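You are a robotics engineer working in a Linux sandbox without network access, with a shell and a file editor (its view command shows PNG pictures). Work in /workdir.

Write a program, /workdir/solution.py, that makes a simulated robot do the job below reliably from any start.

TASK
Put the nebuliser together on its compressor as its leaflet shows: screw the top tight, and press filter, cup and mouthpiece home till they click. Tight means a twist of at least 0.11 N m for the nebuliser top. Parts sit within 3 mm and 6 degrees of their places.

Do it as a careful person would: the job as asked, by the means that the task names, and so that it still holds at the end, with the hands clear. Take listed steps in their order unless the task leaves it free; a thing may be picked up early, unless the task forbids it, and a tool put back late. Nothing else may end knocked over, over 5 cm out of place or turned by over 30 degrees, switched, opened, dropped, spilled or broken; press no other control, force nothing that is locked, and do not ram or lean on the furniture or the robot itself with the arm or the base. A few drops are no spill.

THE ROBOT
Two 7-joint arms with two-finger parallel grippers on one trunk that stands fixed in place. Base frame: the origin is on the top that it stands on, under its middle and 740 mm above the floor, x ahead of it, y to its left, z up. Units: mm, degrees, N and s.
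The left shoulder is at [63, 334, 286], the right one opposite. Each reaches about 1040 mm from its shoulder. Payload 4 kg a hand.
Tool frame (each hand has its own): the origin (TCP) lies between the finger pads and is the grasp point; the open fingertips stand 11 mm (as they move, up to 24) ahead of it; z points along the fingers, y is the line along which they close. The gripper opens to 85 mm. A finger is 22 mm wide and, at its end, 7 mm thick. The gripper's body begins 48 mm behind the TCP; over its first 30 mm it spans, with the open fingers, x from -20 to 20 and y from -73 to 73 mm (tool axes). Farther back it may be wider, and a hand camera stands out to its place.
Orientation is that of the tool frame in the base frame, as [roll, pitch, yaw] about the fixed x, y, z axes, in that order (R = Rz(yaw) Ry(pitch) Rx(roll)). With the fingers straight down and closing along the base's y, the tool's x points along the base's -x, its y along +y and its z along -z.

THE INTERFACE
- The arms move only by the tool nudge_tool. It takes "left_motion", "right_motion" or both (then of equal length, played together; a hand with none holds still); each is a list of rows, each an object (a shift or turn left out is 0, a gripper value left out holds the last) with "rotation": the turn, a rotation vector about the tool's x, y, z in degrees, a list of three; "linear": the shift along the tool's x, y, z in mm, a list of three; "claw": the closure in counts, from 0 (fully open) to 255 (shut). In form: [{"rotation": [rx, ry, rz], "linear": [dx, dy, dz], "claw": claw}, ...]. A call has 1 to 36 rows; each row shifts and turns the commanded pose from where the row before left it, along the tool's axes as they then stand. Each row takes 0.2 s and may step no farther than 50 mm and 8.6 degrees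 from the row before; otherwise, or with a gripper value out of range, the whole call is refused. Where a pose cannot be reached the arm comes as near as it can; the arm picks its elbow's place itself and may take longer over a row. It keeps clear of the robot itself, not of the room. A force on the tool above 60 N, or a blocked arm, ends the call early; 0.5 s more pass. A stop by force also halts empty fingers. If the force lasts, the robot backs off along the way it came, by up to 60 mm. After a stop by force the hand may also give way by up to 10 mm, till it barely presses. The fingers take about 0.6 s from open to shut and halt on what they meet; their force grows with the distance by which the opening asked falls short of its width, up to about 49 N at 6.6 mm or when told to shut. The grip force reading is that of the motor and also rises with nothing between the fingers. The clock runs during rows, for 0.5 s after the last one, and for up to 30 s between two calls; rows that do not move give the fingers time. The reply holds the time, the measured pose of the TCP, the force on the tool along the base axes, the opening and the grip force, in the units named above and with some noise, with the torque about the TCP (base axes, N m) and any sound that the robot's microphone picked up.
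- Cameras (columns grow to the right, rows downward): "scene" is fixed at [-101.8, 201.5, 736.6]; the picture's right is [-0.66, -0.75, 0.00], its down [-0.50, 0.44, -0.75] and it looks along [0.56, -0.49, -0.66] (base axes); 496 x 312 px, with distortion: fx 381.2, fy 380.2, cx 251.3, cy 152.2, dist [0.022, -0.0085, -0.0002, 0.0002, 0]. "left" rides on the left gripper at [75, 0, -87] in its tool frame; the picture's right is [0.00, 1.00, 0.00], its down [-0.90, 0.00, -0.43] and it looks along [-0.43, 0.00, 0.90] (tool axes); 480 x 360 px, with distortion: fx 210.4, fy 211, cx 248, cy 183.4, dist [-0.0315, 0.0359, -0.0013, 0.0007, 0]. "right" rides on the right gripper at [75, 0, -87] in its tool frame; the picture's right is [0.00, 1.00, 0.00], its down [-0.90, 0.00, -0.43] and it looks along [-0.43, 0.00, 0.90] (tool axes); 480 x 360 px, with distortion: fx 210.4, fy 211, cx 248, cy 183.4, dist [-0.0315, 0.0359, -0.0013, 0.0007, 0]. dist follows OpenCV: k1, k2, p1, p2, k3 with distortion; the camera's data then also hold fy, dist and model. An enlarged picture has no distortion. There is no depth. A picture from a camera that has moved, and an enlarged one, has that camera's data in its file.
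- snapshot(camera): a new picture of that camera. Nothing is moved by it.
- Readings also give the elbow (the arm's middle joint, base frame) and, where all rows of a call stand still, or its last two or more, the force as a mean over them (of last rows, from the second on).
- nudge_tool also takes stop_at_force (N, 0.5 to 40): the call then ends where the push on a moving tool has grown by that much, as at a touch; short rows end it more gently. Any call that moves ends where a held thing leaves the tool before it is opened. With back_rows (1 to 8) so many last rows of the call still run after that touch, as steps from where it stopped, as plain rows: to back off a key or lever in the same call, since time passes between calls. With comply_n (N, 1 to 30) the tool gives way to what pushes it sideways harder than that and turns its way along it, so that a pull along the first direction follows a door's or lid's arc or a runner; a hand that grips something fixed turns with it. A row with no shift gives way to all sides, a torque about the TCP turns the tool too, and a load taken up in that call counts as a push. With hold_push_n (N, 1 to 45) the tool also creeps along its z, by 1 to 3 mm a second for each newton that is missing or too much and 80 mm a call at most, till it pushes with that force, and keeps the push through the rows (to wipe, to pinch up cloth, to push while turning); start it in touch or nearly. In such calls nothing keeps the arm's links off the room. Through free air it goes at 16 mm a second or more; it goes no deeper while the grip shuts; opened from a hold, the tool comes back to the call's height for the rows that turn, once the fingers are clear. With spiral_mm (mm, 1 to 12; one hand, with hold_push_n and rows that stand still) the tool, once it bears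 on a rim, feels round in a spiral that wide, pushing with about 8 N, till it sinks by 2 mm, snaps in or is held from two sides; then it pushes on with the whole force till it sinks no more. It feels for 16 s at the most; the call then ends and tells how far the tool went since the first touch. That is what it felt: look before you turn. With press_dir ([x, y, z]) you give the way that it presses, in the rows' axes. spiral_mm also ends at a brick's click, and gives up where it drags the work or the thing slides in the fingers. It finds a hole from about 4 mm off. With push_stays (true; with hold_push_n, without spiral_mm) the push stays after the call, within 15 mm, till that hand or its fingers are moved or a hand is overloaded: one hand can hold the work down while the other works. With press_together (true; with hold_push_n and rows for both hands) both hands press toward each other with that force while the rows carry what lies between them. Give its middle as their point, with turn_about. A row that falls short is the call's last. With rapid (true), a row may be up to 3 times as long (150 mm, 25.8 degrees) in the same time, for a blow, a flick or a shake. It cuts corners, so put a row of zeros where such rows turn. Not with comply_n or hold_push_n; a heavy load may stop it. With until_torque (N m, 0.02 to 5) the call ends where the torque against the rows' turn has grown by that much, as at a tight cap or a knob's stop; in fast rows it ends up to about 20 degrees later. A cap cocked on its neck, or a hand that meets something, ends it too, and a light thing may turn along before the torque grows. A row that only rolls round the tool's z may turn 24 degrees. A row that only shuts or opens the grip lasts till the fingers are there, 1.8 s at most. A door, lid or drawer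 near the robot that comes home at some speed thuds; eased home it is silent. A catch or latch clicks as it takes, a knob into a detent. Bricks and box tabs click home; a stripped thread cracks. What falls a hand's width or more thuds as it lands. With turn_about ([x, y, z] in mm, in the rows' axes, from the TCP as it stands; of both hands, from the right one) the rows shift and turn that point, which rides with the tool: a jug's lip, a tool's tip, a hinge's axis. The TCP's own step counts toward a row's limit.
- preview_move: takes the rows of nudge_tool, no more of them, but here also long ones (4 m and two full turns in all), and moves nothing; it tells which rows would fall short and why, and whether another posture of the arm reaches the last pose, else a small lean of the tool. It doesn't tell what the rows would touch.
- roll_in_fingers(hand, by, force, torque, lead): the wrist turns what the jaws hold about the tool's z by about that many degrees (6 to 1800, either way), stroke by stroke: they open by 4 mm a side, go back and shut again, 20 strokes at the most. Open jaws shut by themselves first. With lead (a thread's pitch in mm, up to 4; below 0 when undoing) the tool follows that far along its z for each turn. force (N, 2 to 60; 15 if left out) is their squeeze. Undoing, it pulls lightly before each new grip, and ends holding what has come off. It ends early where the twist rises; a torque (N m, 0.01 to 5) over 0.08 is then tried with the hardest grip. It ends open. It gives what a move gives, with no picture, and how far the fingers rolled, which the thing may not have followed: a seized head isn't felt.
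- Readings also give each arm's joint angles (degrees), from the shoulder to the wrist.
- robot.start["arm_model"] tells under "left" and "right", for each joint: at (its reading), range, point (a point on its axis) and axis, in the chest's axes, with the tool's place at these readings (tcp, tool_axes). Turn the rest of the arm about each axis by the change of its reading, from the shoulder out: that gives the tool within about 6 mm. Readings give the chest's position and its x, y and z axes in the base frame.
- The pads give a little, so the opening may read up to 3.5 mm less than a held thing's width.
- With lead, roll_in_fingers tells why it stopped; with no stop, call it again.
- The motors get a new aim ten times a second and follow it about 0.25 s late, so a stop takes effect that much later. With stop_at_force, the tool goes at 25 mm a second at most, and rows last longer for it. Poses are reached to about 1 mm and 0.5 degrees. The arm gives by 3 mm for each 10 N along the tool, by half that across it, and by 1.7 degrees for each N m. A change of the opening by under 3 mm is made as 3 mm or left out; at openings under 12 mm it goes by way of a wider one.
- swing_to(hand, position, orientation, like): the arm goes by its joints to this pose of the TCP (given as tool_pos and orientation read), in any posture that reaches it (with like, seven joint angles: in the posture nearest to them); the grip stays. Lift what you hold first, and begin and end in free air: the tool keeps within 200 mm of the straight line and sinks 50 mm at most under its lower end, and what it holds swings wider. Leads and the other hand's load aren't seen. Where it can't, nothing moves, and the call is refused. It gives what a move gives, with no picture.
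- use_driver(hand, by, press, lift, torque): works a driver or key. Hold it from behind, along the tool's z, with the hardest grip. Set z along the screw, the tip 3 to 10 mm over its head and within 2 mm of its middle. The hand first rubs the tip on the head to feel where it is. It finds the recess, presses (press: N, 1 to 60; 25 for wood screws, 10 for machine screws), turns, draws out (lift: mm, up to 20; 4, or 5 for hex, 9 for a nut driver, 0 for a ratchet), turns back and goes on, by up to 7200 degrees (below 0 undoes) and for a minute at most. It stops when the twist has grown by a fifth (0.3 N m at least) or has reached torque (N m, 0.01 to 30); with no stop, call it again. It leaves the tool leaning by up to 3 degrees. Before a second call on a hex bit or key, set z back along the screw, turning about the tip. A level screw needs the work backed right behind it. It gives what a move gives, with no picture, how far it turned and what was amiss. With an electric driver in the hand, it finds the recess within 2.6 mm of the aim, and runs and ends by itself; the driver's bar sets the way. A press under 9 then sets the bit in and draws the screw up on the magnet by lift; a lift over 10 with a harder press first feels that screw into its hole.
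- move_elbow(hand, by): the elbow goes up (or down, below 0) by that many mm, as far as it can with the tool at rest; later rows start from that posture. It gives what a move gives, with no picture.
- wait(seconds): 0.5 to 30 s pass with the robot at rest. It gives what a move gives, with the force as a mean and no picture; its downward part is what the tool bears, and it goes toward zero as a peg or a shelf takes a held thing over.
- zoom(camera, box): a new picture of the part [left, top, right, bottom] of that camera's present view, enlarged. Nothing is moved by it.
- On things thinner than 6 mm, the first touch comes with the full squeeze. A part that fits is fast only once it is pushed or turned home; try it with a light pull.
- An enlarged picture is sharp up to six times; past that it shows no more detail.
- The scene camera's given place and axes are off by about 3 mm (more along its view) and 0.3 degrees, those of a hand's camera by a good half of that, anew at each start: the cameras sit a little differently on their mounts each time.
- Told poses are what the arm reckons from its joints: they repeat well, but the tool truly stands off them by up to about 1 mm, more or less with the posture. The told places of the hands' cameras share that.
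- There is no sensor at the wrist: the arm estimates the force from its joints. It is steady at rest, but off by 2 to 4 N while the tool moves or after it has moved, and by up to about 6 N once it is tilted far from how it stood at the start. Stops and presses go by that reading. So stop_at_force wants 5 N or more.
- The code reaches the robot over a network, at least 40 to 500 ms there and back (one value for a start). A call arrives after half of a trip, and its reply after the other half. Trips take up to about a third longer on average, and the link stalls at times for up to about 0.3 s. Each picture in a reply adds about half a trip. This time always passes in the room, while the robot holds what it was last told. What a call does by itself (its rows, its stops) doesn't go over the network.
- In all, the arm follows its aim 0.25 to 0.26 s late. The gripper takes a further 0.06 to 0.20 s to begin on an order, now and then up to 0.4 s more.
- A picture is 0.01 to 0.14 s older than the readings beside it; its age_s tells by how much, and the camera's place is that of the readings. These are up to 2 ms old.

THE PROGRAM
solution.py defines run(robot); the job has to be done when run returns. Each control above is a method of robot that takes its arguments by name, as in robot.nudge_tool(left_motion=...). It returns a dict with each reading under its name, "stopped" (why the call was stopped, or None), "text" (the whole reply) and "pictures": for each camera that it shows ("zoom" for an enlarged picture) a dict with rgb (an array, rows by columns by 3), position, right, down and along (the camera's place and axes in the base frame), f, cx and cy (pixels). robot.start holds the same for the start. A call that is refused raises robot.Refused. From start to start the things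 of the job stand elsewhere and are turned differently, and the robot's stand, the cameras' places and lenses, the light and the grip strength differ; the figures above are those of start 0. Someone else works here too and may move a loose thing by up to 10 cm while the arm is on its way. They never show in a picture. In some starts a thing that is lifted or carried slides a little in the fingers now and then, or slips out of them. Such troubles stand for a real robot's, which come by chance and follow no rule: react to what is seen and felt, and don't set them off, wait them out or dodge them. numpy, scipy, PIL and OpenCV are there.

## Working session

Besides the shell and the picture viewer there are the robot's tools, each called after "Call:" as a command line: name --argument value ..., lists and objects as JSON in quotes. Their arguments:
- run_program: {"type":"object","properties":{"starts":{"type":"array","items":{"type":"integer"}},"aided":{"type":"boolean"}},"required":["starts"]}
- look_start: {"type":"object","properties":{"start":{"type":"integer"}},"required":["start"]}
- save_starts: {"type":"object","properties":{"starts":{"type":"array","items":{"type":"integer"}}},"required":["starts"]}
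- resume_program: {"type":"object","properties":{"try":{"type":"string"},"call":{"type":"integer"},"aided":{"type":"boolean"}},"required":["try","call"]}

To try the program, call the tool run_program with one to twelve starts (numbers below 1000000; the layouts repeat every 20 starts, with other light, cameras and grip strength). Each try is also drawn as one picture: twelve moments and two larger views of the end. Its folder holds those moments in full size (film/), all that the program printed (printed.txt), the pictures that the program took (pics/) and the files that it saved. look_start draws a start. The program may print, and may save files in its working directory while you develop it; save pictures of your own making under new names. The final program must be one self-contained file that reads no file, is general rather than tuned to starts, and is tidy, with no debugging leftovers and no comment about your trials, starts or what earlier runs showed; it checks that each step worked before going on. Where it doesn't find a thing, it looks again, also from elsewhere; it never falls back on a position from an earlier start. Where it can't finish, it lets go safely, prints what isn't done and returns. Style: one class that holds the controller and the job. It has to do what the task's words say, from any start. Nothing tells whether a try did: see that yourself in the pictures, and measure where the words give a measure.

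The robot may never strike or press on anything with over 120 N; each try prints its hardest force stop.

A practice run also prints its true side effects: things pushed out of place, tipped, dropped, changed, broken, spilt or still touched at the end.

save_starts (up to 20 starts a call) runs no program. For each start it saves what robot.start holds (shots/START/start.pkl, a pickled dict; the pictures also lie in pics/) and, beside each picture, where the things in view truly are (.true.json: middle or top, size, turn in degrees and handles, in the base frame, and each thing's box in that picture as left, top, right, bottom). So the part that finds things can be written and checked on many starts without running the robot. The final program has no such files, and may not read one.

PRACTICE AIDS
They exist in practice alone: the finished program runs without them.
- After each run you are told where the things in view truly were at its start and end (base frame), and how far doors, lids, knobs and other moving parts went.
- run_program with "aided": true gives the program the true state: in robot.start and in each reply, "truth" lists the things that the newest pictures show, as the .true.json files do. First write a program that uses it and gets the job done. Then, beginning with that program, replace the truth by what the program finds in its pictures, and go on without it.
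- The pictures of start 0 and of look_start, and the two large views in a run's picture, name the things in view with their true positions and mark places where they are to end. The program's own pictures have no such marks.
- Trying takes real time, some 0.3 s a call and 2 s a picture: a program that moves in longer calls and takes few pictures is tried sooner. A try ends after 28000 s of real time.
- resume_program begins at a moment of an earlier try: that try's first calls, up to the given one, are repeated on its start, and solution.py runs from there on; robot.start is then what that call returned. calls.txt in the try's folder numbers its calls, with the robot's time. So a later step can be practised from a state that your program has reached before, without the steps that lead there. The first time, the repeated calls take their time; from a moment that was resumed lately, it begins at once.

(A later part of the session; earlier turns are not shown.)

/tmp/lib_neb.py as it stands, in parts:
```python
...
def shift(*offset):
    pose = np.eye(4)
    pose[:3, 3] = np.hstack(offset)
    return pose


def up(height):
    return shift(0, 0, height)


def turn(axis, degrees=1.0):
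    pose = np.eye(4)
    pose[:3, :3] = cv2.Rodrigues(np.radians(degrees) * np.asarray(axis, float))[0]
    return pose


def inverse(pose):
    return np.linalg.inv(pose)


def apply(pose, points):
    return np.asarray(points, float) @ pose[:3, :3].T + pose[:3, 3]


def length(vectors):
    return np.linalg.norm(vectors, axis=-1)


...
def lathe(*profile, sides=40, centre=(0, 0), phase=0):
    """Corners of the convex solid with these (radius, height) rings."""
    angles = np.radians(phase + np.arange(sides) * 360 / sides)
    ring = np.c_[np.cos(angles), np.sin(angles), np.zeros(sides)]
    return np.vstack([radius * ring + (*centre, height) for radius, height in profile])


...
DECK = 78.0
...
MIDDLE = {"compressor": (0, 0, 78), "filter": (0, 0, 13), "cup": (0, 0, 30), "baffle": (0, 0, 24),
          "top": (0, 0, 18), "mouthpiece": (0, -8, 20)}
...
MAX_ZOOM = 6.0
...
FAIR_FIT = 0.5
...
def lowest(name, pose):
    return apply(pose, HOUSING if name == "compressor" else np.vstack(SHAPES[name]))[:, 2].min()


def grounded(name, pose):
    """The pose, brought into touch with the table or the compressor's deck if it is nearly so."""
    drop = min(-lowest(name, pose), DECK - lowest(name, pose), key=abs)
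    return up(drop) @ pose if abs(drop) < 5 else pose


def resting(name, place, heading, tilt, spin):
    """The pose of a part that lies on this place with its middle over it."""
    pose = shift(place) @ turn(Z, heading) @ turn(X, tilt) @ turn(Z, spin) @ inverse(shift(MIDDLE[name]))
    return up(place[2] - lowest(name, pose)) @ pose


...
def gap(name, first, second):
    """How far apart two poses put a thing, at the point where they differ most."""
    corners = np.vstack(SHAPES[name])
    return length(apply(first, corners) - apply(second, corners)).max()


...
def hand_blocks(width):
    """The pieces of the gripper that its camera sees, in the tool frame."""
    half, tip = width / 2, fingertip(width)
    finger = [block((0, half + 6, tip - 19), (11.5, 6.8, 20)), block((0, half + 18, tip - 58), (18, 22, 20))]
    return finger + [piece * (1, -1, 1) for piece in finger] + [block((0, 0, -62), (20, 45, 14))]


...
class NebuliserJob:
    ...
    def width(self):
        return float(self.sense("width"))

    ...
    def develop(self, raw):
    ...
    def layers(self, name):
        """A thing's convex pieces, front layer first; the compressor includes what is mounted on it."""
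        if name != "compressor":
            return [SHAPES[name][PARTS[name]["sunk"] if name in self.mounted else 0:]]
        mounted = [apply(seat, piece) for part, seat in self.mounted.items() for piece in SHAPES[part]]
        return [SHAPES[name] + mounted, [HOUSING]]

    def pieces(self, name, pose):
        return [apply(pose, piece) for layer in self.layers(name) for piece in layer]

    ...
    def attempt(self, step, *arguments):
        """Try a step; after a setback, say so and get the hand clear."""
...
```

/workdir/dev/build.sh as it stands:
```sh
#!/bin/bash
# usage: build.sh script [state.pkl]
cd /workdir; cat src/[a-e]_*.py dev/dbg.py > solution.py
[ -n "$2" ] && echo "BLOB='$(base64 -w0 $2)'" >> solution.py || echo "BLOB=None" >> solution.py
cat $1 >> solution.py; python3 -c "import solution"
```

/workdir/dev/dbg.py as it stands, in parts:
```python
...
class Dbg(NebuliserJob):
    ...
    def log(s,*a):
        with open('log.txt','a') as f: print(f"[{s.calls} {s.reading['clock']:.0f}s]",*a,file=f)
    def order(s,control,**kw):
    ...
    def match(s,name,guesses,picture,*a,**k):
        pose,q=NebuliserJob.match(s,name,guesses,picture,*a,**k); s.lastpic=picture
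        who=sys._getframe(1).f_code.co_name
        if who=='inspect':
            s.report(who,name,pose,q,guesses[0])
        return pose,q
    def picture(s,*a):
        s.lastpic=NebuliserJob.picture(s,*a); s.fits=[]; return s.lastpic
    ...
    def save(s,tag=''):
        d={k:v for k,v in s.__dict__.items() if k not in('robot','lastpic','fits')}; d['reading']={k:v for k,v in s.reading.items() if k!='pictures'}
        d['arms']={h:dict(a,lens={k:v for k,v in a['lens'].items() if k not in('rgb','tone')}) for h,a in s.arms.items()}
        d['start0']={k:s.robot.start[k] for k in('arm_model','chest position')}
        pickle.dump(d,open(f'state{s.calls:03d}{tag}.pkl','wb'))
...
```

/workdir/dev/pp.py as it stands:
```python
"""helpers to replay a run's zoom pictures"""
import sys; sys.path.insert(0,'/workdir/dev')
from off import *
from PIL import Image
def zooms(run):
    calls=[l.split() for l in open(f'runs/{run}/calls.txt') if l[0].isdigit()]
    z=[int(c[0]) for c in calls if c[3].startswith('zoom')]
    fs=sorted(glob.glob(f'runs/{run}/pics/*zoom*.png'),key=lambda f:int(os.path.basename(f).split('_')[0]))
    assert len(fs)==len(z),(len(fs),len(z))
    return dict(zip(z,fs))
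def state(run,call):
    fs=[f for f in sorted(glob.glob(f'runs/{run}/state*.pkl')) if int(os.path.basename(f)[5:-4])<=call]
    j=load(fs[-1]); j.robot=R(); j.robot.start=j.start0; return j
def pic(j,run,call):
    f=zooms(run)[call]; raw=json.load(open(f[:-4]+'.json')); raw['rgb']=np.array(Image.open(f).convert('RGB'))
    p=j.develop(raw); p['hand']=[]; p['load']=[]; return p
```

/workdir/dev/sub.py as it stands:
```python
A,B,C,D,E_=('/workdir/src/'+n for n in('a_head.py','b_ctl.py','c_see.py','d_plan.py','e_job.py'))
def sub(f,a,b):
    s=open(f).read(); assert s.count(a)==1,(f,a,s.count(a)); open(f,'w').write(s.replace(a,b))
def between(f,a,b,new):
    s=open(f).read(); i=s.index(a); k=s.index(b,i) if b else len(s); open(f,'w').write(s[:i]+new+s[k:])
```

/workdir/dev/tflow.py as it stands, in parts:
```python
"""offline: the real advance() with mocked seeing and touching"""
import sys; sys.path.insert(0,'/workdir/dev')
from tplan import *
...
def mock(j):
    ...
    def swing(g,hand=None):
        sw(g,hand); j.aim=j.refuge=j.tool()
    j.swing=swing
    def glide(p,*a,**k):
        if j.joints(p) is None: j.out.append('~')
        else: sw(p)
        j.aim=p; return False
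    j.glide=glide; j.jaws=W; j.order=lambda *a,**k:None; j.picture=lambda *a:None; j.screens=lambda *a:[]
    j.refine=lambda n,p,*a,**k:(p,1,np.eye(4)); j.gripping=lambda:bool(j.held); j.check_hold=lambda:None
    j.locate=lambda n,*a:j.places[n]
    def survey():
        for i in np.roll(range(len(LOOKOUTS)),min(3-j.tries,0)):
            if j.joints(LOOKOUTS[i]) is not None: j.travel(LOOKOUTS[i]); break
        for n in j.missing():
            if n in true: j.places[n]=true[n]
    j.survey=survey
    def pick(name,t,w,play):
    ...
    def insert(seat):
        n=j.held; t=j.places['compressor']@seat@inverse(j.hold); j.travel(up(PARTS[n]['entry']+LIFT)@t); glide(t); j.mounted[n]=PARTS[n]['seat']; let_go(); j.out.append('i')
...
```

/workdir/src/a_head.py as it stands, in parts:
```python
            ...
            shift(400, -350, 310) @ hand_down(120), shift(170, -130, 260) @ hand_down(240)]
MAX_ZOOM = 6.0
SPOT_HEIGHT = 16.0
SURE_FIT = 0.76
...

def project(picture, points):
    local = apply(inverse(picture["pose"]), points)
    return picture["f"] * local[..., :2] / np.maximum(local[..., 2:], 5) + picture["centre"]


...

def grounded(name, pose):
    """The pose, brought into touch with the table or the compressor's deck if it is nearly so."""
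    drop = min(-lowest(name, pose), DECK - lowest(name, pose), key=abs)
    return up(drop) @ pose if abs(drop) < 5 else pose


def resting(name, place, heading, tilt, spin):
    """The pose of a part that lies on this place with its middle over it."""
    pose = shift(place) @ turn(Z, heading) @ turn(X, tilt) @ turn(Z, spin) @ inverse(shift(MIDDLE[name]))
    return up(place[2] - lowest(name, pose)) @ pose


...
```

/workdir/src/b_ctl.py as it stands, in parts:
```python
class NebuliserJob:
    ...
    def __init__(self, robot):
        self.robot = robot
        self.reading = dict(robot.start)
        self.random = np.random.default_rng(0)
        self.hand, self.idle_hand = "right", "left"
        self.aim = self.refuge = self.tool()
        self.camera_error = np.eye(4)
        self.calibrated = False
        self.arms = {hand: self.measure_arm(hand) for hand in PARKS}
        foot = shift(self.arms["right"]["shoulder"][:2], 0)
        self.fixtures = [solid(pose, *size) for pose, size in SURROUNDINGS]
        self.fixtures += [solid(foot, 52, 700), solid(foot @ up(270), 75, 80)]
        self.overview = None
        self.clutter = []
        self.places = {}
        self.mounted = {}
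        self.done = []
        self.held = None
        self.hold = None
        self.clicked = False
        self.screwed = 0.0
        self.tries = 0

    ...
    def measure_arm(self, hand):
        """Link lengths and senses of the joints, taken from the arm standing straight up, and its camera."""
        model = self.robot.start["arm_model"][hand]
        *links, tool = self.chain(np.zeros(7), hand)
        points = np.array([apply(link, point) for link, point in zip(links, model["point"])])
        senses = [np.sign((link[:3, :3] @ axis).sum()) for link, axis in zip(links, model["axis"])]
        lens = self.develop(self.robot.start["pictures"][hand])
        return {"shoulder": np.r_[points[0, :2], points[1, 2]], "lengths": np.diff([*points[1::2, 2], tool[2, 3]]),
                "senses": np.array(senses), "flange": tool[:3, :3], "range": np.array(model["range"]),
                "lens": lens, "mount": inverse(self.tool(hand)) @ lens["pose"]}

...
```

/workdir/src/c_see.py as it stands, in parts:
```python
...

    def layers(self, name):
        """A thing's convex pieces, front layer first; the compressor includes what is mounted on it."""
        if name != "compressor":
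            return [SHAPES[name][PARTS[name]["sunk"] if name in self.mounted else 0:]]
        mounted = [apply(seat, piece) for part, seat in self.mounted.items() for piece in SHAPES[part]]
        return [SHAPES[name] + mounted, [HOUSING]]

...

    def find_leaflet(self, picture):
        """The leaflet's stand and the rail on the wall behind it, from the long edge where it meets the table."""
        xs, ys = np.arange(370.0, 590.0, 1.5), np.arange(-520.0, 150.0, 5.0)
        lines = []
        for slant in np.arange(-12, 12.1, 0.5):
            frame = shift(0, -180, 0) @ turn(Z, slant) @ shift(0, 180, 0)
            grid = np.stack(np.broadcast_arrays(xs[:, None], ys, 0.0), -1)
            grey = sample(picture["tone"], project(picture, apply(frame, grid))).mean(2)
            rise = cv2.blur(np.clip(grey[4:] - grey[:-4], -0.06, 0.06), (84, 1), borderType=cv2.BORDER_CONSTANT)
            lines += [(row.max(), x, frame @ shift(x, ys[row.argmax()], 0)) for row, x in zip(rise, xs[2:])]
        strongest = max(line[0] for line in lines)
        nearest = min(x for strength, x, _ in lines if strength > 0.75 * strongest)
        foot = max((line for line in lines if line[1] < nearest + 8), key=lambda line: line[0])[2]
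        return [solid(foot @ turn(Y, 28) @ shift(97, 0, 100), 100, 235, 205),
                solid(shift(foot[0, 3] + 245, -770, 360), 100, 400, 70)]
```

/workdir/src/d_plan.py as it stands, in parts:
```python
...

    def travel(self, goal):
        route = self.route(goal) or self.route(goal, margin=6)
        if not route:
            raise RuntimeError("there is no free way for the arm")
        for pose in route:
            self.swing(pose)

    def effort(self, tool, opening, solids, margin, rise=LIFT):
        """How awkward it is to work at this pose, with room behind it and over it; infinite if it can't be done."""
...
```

```bash
cd /workdir && grep -n "MOVED comp" runs/0[34]*/log.txt | cut -c1-150; grep -n "ID compressor\|CAM" runs/040_start88/log.txt | head -3; cat > /tmp/e9.py <<'EOF'
import sys; sys.path.insert(0,'/workdir/dev')
from sub import *
between(A,'def grounded(','def resting(','''def grounded(name, pose):
    """The pose, set on the table if it is a low one, or on the compressor's deck if it is nearly there."""
    height = lowest(name, pose)
    floor = 0 if height < DECK / 2 else DECK if abs(height - DECK) < 5 else height
    return up(floor - height) @ pose


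''')
sub(A,'''def project(picture, points):''','''def develop(raw):
    """A camera's picture with its pose, its smoothed logarithmic tones and the strength of their grain."""
    pose = shift(raw["position"])
    pose[:3, :3] = Rotation.from_matrix(np.c_[raw["right"], raw["down"], raw["along"]]).as_matrix()
    rgb = np.ascontiguousarray(raw["rgb"], np.uint8)
    tone = cv2.GaussianBlur(np.log(rgb + np.float32(25)), (0, 0), 1.1)
    grain = max(float(np.median(length(tone[:, 2:] - tone[:, :-2]))) / 2, 0.002)
    return {"pose": pose, "f": raw["f"], "centre": np.array([raw["cx"], raw["cy"]]),
            "size": np.array(rgb.shape[1::-1], float), "rgb": rgb, "tone": tone, "grain": grain}


def project(picture, points):''')
between(C,'    def picture(','    def layers(','''    def picture(self, point=None, span=None, fixed=False):
        """A picture of the hand's camera or the fixed one: the whole view, or this many mm around a point."""
        arm, tool = self.arms[self.hand], self.tool()
        camera = self.fixed_camera if fixed else dict(arm["lens"], pose=tool @ arm["mount"])
        size = camera["size"]
        middle, half = size / 2, size / 2
        if point is not None:
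            depth = max(apply(inverse(camera["pose"]), point)[2], 20)
            half = half * np.clip(span * camera["f"] / depth / size[1], 1 / MAX_ZOOM, 1)
            middle = np.clip(project(camera, point), half, size - half)
        box = np.clip(np.r_[middle - half, middle + half], 0, np.r_[size, size])
        reply = self.order("zoom", camera="scene" if fixed else self.hand, box=box.tolist())
        picture = develop(reply["pictures"]["zoom"])
        picture["pose"] = picture["pose"] @ (np.eye(4) if fixed else self.camera_error)
        picture["hand"] = [apply(tool, piece) for piece in hand_blocks(self.width()) + [WRIST] * fixed]
        picture["load"] = self.pieces(self.held, tool @ self.hold) if self.held else []
        return picture

''')
sub(B,'lens = self.develop(','lens = develop(')
sub(B,'''        self.camera_error = np.eye(4)
        self.calibrated = False
''','''        self.fixed_camera = develop(robot.start["pictures"]["scene"])
        self.camera_error = np.eye(4)
        self.calibrated = False
''')
sub(A,'MAX_ZOOM = 6.0\n','WRIST = lathe((45, -50), (50, -120), (50, -380), sides=12)\nMAX_ZOOM = 6.0\n')
sub(C,'''    def find_leaflet(''','''    def watch(self):
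        """While the hand is low and sees little, have the fixed camera tell whether the compressor has been moved."""
        if "compressor" not in self.places or self.tool()[2, 3] > 160:
            return
        place = self.places["compressor"]
        picture = self.picture(apply(place, MIDDLE["compressor"]), 330, fixed=True)
        pose, quality = self.match("compressor", [place @ turn(Z, yaw) for yaw in (0, -5, 5, -10, 10)], picture, 110)
        if quality > FAIR_FIT and gap("compressor", pose, place) > 20:
            self.places["compressor"] = pose
            raise RuntimeError("the compressor has been moved")

    def find_leaflet(''')
sub(D,'''    def travel(self, goal):
''','''    def travel(self, goal):
        self.watch()
''')
sub(D,'''            self.swing(pose)
''','''            self.swing(pose)
        self.watch()
''')
sub('/workdir/dev/pp.py','p=j.develop(raw);','p=develop(raw); p["pose"]=p["pose"]@j.camera_error;')
sub('/workdir/dev/dbg.py',"if who=='inspect':","if who in('inspect','watch'):")
sub('/workdir/dev/dbg.py',"        d['start0']","        d['fixed_camera']={k:v for k,v in s.fixed_camera.items() if k not in('rgb','tone')}\n        d['start0']")
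sub('/workdir/dev/tflow.py',"j.check_hold=lambda:None","j.check_hold=j.watch=lambda:None")
EOF
python3 /tmp/e9.py; cat > dev/two.py <<'EOF'
def run(robot):
    s=Dbg(robot); s.attempt(s.get_ready)
    for name in ['filter']:
        s.tries=0
        while name not in s.done and s.tries < 5:
            s.attempt(s.advance, name); s.tries += 1
    print(s.done)
EOF
dev/build.sh dev/two.py
```

```text
runs/030_start44/log.txt:33:[31 55s] MOVED compressor ([407.0, -98.0, 46.0], 28) [402.0, -40.0, 46.0] 0
runs/031_start52/log.txt:32:[30 54s] MOVED compressor ([256.0, -78.0, 46.0], 27) [256.0, -140.0, 46.0] 0
runs/037_start67/log.txt:42:[41 52s] MOVED compressor ([294.0, -161.0, 46.0], 38) [270.0, -179.0, 46.0] 0
runs/037_start83/log.txt:32:[30 63s] MOVED compressor ([361.0, -233.0, 46.0], 27) [341.0, -312.0, 46.0] 0
runs/040_start89/log.txt:34:[32 57s] MOVED compressor ([374.0, -94.0, 46.0], 29) [371.0, -159.0, 46.0] 0
runs/040_start92/log.txt:32:[30 48s] MOVED compressor ([256.0, -78.0, 46.0], 27) [312.0, -148.0, 46.0] 0
runs/040_start92/log.txt:87:[71 100s] MOVED compressor ([312.0, -148.0, 46.0], 52) [355.0, -133.0, 46.0] 0
7:[7 13s]   ID compressor q0.31 [348.   61.4  77.6] tilt 0
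8:[8 13s]   ID compressor q0.87 [409.6 -72.5  72.7] tilt 0
30:[32 53s] CAM [-0.8  -3.92 -1.89 -0.06  0.04  0.02]
```

Call:
run_program --starts '[92,88,67]' --aided true

```text
start 92: the program crashed; ended at 47 s after 29 calls; force stops 0; side effects: none; picture: runs/041_start92/film.png
truly, at the start (base frame, mm): nebuliser compressor middle [256.0, -78.0, 46.0], turned 4.0 degrees; green baffle middle [263.0, 33.0, 28.0], turned 56.0 degrees; yellow air filter middle [106.0, -176.0, 11.0], turned -85.0 degrees; medicine cup middle [169.0, -243.0, 19.0], turned -13.0 degrees; nebuliser top middle [106.0, -111.0, 23.0], turned -132.0 degrees; white mouthpiece middle [338.0, -252.0, 13.0], turned 170.0 degrees; nebuliser leaflet middle [520.0, -140.0, 133.0], turned -86.0 degrees; yellow pot lid middle [300.0, 107.0, 6.0], turned -65.0 degrees
truly, at the end (base frame, mm): nebuliser compressor middle [317.0, -91.0, 46.0], turned 4.0 degrees; green baffle middle [263.0, 33.0, 28.0], turned 56.0 degrees; yellow air filter middle [106.0, -176.0, 11.0], turned -85.0 degrees; medicine cup middle [169.0, -243.0, 19.0], turned -13.0 degrees; nebuliser top middle [106.0, -111.0, 23.0], turned -132.0 degrees; white mouthpiece middle [338.0, -252.0, 13.0], turned 170.0 degrees; orange pot lid middle [154.0, 109.0, 6.0], turned -109.0 degrees; blue pot lid middle [223.0, 108.0, 6.0], turned -87.0 degrees; yellow pot lid middle [300.0, 107.0, 6.0], turned -65.0 degrees; nebuliser leaflet middle [520.0, -140.0, 133.0], turned -86.0 degrees; green pot lid middle [156.0, 180.0, 6.0], turned -120.0 degrees; carousel leaflet middle [527.0, 380.0, 133.0], turned -90.0 degrees; purple pot lid middle [222.0, 181.0, 6.0], turned -98.0 degrees; red pot lid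 middle [298.0, 182.0, 6.0], turned -76.0 degrees; carousel base middle [258.0, 340.0, 41.0], turned -90.0 degrees; teal pot lid middle [369.0, 183.0, 6.0], turned -54.0 degrees
Traceback (most recent call last):
  File "solution.py", line 1335, in run
    s.attempt(s.advance, name); s.tries += 1
    ~~~~~~~~~^^^^^^^^^^^^^^^^^
  File "solution.py", line 1215, in attempt
    step(*arguments)
    ~~~~^^^^^^^^^^^^
  File "solution.py", line 1318, in f
    try: r=base(s,*a,**k)
           ~~~~^^^^^^^^^^
  File "solution.py", line 1190, in advance
    self.pick(name, *grasp)
    ~~~~~~~~~^^^^^^^^^^^^^^
  File "solution.py", line 1318, in f
    try: r=base(s,*a,**k)
           ~~~~^^^^^^^^^^
  File "solution.py", line 1003, in pick
    self.travel(tool @ up(-HOVER))
    ~~~~~~~~~~~^^^^^^^^^^^^^^^^^^^
  File "solution.py", line 829, in travel
    self.watch()
    ~~~~~~~~~~^^
  File "solution.py", line 760, in watch
    picture = self.picture(apply(place, MIDDLE["compressor"]), 330, fixed=True)
TypeError: Dbg.picture() got an unexpected keyword argument 'fixed'

start 88: the program crashed; ended at 59 s after 34 calls; force stops 0; side effects: none; picture: runs/041_start88/film.png
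truly, at the start (base frame, mm): nebuliser compressor middle [413.0, -72.0, 46.0], turned 111.0 degrees; green baffle middle [192.0, 3.0, 28.0], turned 91.0 degrees; yellow air filter middle [290.0, -77.0, 11.0], turned 82.0 degrees; medicine cup middle [243.0, -206.0, 19.0], turned -61.0 degrees; nebuliser top middle [364.0, -302.0, 23.0], turned 52.0 degrees; white mouthpiece middle [138.0, -78.0, 13.0], turned 167.0 degrees; nebuliser leaflet middle [623.0, -189.0, 133.0], turned -90.0 degrees; yellow pot lid middle [400.0, 107.0, 6.0], turned -65.0 degrees; teal pot lid middle [469.0, 183.0, 6.0], turned -54.0 degrees; red pot lid middle [398.0, 182.0, 6.0], turned -76.0 degrees; blue pot lid middle [323.0, 108.0, 6.0], turned -87.0 degrees; purple pot lid middle [322.0, 181.0, 6.0], turned -98.0 degrees; orange pot lid middle [254.0, 109.0, 6.0], turned -109.0 degrees
truly, at the end (base frame, mm): nebuliser compressor middle [413.0, -72.0, 46.0], turned 111.0 degrees; green baffle middle [192.0, 3.0, 28.0], turned 91.0 degrees; yellow air filter middle [290.0, -77.0, 11.0], turned 82.0 degrees; medicine cup middle [243.0, -206.0, 19.0], turned -61.0 degrees; nebuliser top middle [364.0, -302.0, 23.0], turned 52.0 degrees; white mouthpiece middle [138.0, -78.0, 13.0], turned 167.0 degrees; blue pot lid middle [323.0, 108.0, 6.0], turned -87.0 degrees; orange pot lid middle [254.0, 109.0, 6.0], turned -109.0 degrees; yellow pot lid middle [400.0, 107.0, 6.0], turned -65.0 degrees; green pot lid middle [256.0, 180.0, 6.0], turned -120.0 degrees; purple pot lid middle [322.0, 181.0, 6.0], turned -98.0 degrees; red pot lid middle [398.0, 182.0, 6.0], turned -76.0 degrees; teal pot lid middle [469.0, 183.0, 6.0], turned -54.0 degrees; nebuliser leaflet middle [623.0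, -189.0, 133.0], turned -90.0 degrees; carousel base middle [358.0, 340.0, 41.0], turned -90.0 degrees; carousel leaflet middle [627.0, 380.0, 133.0], turned -90.0 degrees
Traceback (most recent call last):
  File "solution.py", line 1335, in run
    s.attempt(s.advance, name); s.tries += 1
    ~~~~~~~~~^^^^^^^^^^^^^^^^^
  File "solution.py", line 1215, in attempt
    step(*arguments)
    ~~~~^^^^^^^^^^^^
  File "solution.py", line 1318, in f
    try: r=base(s,*a,**k)
           ~~~~^^^^^^^^^^
  File "solution.py", line 1190, in advance
    self.pick(name, *grasp)
    ~~~~~~~~~^^^^^^^^^^^^^^
  File "solution.py", line 1318, in f
    try: r=base(s,*a,**k)
           ~~~~^^^^^^^^^^
  File "solution.py", line 1003, in pick
    self.travel(tool @ up(-HOVER))
    ~~~~~~~~~~~^^^^^^^^^^^^^^^^^^^
  File "solution.py", line 829, in travel
    self.watch()
    ~~~~~~~~~~^^
  File "solution.py", line 760, in watch
    picture = self.picture(apply(place, MIDDLE["compressor"]), 330, fixed=True)
TypeError: Dbg.picture() got an unexpected keyword argument 'fixed'

start 67: the program crashed; ended at 53 s after 41 calls; force stops 0; side effects: none; picture: runs/041_start67/film.png
truly, at the start (base frame, mm): nebuliser compressor middle [294.0, -161.0, 46.0], turned 162.0 degrees; green baffle middle [236.0, -38.0, 28.0], turned -80.0 degrees; yellow air filter middle [308.0, -280.0, 11.0], turned -26.0 degrees; medicine cup middle [141.0, -180.0, 19.0], turned 46.0 degrees; white mouthpiece middle [283.0, -355.0, 13.0], turned 148.0 degrees; nebuliser leaflet middle [535.0, -151.0, 133.0], turned -85.0 degrees; teal pot lid middle [419.0, 133.0, 6.0], turned -54.0 degrees; yellow pot lid middle [350.0, 57.0, 6.0], turned -65.0 degrees; red pot lid middle [348.0,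 132.0, 6.0], turned -76.0 degrees; blue pot lid middle [273.0, 58.0, 6.0], turned -87.0 degrees; carousel leaflet middle [577.0, 330.0, 133.0], turned -90.0 degrees; purple pot lid middle [272.0, 131.0, 6.0], turned -98.0 degrees
truly, at the end (base frame, mm): nebuliser compressor middle [294.0, -161.0, 46.0], turned 162.0 degrees; green baffle middle [236.0, -38.0, 28.0], turned -80.0 degrees; yellow air filter middle [308.0, -280.0, 11.0], turned -26.0 degrees; medicine cup middle [141.0, -180.0, 19.0], turned 46.0 degrees; nebuliser top middle [191.0, -413.0, 23.0], turned -40.0 degrees; white mouthpiece middle [283.0, -355.0, 13.0], turned 148.0 degrees; nebuliser leaflet middle [535.0, -151.0, 133.0], turned -85.0 degrees; yellow pot lid middle [350.0, 57.0, 6.0], turned -65.0 degrees; blue pot lid middle [273.0, 58.0, 6.0], turned -87.0 degrees; orange pot lid middle [204.0, 59.0, 6.0], turned -109.0 degrees; carousel leaflet middle [577.0, 330.0, 133.0], turned -90.0 degrees; carousel base middle [308.0, 290.0, 41.0], turned -90.0 degrees; purple pot lid middle [272.0, 131.0, 6.0], turned -98.0 degrees
Traceback (most recent call last):
  File "solution.py", line 1335, in run
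    s.attempt(s.advance, name); s.tries += 1
    ~~~~~~~~~^^^^^^^^^^^^^^^^^
  File "solution.py", line 1215, in attempt
    step(*arguments)
    ~~~~^^^^^^^^^^^^
  File "solution.py", line 1318, in f
    try: r=base(s,*a,**k)
           ~~~~^^^^^^^^^^
  File "solution.py", line 1190, in advance
    self.pick(name, *grasp)
    ~~~~~~~~~^^^^^^^^^^^^^^
  File "solution.py", line 1318, in f
    try: r=base(s,*a,**k)
           ~~~~^^^^^^^^^^
  File "solution.py", line 1003, in pick
    self.travel(tool @ up(-HOVER))
    ~~~~~~~~~~~^^^^^^^^^^^^^^^^^^^
  File "solution.py", line 829, in travel
    self.watch()
    ~~~~~~~~~~^^
  File "solution.py", line 760, in watch
    picture = self.picture(apply(place, MIDDLE["compressor"]), 330, fixed=True)
TypeError: Dbg.picture() got an unexpected keyword argument 'fixed'
```

```bash
cd /workdir && wc -l src/* dev/dbg.py dev/full.py dev/two.py && cat dev/dbg.py dev/full.py dev/two.py dev/build.sh dev/sum.sh dev/lg.sh
```

```text
  411 src/a_head.py
  156 src/b_ctl.py
  214 src/c_see.py
  143 src/d_plan.py
  316 src/e_job.py
   88 dev/dbg.py
    2 dev/full.py
    7 dev/two.py
 1337 total


import pickle, time, base64, sys, traceback
from PIL import Image, ImageDraw
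np.set_printoptions(precision=2, suppress=True, linewidth=170)
def P6(M): return np.r_[M[:3,3],rotation_vector(M)].round(2)
class Dbg(NebuliserJob):
    calls=0
    def log(s,*a):
        with open('log.txt','a') as f: print(f"[{s.calls} {s.reading['clock']:.0f}s]",*a,file=f)
    def order(s,control,**kw):
        r=NebuliserJob.order(s,control,**kw); s.calls+=1; h=s.hand
        ex=[l[:110] for l in r['text'].split('\n') if not l.startswith(('left_','right_','chest','clock','right joints','left joints'))]
        if control=='zoom':
            s.tr={t['name'].split()[-1]:t for t in r.get('truth',[])}
            s.seen=getattr(s,'seen',{})
            for k,t in s.tr.items():
                if k in SHAPES:
                    if k in s.seen and k!=s.held and length(np.subtract(t['centre'],s.seen[k][0]))>15 and not s.seen[k][2]: s.log('MOVED',k,s.seen[k][:2],t['centre'],t['tilt'])
                    s.seen[k]=(t['centre'],s.calls,k==s.held)
            if 'heard' in r['text']: s.log('zoom',ex)
            return r
        R=s.reading; s.line=' '.join(map(str,[R[h+'_tool_pos'],R[h+'_orientation'],'F',R[h+'_ft_force'],'Tz',R[h+'_ft_torque'][2],'w',R[h+'_width'],R[h+'_gripper_force'],ex or '']))
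        s.log(control[:5],''.join(k[:4]+' ' for k in kw if k not in('right_motion','left_motion','position','orientation','like','hand')),s.line); return r
    def draw(s,name,pose,q,picture,tag):
        im=picture['rgb'].copy()
        for a in outline(picture,s.layers(name),pose,picture['hand'] if tag=='in' else s.screens(picture,name,pose))[1]: cv2.circle(im,(int(round(a[0])),int(round(a[1]))),1,(255,0,0),-1)
        Image.fromarray(im).save(f'm{s.calls:03d}_{name[:4]}_{tag}{q*100:.0f}.jpg',quality=85)
    def match(s,name,guesses,picture,*a,**k):
        pose,q=NebuliserJob.match(s,name,guesses,picture,*a,**k); s.lastpic=picture
        who=sys._getframe(1).f_code.co_name
        if who in('inspect','watch'):
            s.report(who,name,pose,q,guesses[0])
        return pose,q
    def picture(s,*a):
        s.lastpic=NebuliserJob.picture(s,*a); s.fits=[]; return s.lastpic
    def refine(s,*a,**k):
        r=NebuliserJob.refine(s,*a,**k); s.fits.append(r); return r
    def report(s,who,name,pose,q,old):
        s.draw(name,pose,q,s.lastpic,who[:2]); t=s.tr.get(name); e=''
        if t:
            c=np.vstack(SHAPES[name]); c=(0,0,46) if name=='compressor' else (c.max(0)+c.min(0))/2
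            e=f"err {(apply(pose,c)-t['centre']).round(1)} tilt {angle_between(pose[:3,2],Z):.0f}/{t['tilt']}"
            if t['tilt']<10 and name in('cup','mouthpiece'): e+=f" yaw {(bearing(pose[:3,0])-t['yaw']+15)%30-15:.1f}"
        s.log('  FIT',who,name[:4],f'q{q:.2f}',(apply(pose,MIDDLE[name])-apply(old,MIDDLE[name])).round(1),rotation_vector(inverse(old)@pose).round(1),e)
    def confirm(s,name,*a):
        old=s.places[name]; r=NebuliserJob.confirm(s,name,*a); p,q,_=max(s.fits+[(old,0,0)],key=lambda f:f[1]); s.report('conf' if r else 'LOST',name,p,q,old); return r
    def check_hold(s):
        old=s.tool()@s.hold; NebuliserJob.check_hold(s); p=s.tool()@s.hold
        s.report('hold',s.held,p,min(s.fits,key=lambda f:gap(s.held,f[0],p))[1],old)
    def inspect(s,name):
        try: return NebuliserJob.inspect(s,name)
        finally:
            if 'compressor' in s.places and s.fits:
                p,q,_=max(s.fits,key=lambda f:f[1]); s.report('insp',name,p,q,s.places['compressor']@PARTS[name]['seat'])
    def identify(s,name,spot,*a):
        pose,q=NebuliserJob.identify(s,name,spot,*a); s.log('  ID',name,f'q{q:.2f}',apply(pose,MIDDLE[name]).round(1),f'tilt {angle_between(pose[:3,2],Z):.0f}')
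        if q>0.5: s.draw(name,pose,q,s.lastpic,'id')
        return pose,q
    def truth(s,*names):
        r=s.robot.snapshot(camera='scene'); s.calls+=1
        return [(t['name'].split()[-1],t['centre'],t['yaw'],t['tilt'],t['foot_top_z']) for t in r.get('truth',[]) if t['name'].split()[-1] in names]
    def save(s,tag=''):
        d={k:v for k,v in s.__dict__.items() if k not in('robot','lastpic','fits')}; d['reading']={k:v for k,v in s.reading.items() if k!='pictures'}
        d['arms']={h:dict(a,lens={k:v for k,v in a['lens'].items() if k not in('rgb','tone')}) for h,a in s.arms.items()}
        d['fixed_camera']={k:v for k,v in s.fixed_camera.items() if k not in('rgb','tone')}
        d['start0']={k:s.robot.start[k] for k in('arm_model','chest position')}
        pickle.dump(d,open(f'state{s.calls:03d}{tag}.pkl','wb'))
    @classmethod
    def load(c,robot,blob):
        s=c.__new__(c); s.__dict__.update(pickle.loads(base64.b64decode(blob))); s.robot=robot; robot.start.update(s.start0); return s
def _trace(fn):
    base=getattr(NebuliserJob,fn)
    def f(s,*a,**k):
        s.log('>>',fn,*[x for x in a if isinstance(x,str)])
        if fn in('advance','insert','press','screw','lay_down'): s.save()
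        t=time.process_time()
        try: r=base(s,*a,**k)
        except RuntimeError as e:
            if fn=='advance': s.log('!!',e); print(f'[{s.calls}]',end=' ')
            raise
        if fn=='calibrate': s.log('CAM',P6(s.camera_error))
        if fn=='stopover': s.log('   ->',r[:3,3].round(),f'tilt {angle_between(r[:3,2],Z):.0f} cpu {time.process_time()-t:.1f}'); print(f'({s.held[:3]})',end=' ')
        if fn=='best_grasp' and r: s.log('   ->',f'lean {angle_between(r[0][:3,2],-Z):.0f} w {r[1]} cpu {time.process_time()-t:.1f}',s.joints(r[0]).round())
        if fn=='change_hands': print('(hands changed)')
        return r
    setattr(Dbg,fn,f)
for _f in 'advance survey calibrate pick insert press screw lay_down stopover best_grasp change_hands back_off'.split(): _trace(_f)
def run(robot):
    Dbg(robot).run()
def run(robot):
    s=Dbg(robot); s.attempt(s.get_ready)
    for name in ['filter']:
        s.tries=0
        while name not in s.done and s.tries < 5:
            s.attempt(s.advance, name); s.tries += 1
    print(s.done)
#!/bin/bash
# usage: build.sh script [state.pkl]
cd /workdir; cat src/[a-e]_*.py dev/dbg.py > solution.py
[ -n "$2" ] && echo "BLOB='$(base64 -w0 $2)'" >> solution.py || echo "BLOB=None" >> solution.py
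cat $1 >> solution.py; python3 -c "import solution"
#!/bin/bash
python3 - "$@" <<'PY'
import sys,glob,re
for d in sorted(glob.glob(f'/workdir/runs/{sys.argv[1]}_start*'),key=lambda d:int(d.split('start')[1])):
    L=open(d+'/log.txt').read()
    ins=' '.join(f"{n[0]}{q[1:]}/{float(v.split()[2]):.1f}" for n,q,v in re.findall(r'FIT insp (\w+) q([\d.]+) \[([^]]*)\]',L)[:9])
    S=L.split('>> screw')[-1].split('>> advance mouth')[0]
    tz=re.findall(r'nudge.* Tz ([-\d.]+) w 4[345]',S)[-3:]
    mq=sorted((q,a,n) for a,n,q in re.findall(r'FIT (conf|hold) (\w+) q([\d.]+)',L) if (a,n)!=('hold','baff'))[:2]
    print(d.split('_')[-1],ins,'| spir',L.count('spir'),'snaps',L.count('snap'),'Tz',*tz,'| minq',*[' '.join(m) for m in mq],'|',re.findall(r'\[\d+ (\d+s)\]',L)[-1])
PY
#!/bin/bash
# lg.sh run from to [width]
awk -v a=$2 -v b=$3 '{n=substr($1,2)+0; if(n>=a&&n<=b)print}' /workdir/runs/$1/log.txt | sed -E 's/stopped in row ([0-9]+) \((right|left) hand\): the force on the tool changed.*/STOP\1/; s/, / /g; s/  +/ /g; s/\[ /[/g; s/ [0-9]+s\]/]/' | cut -c1-${4:-150}
```

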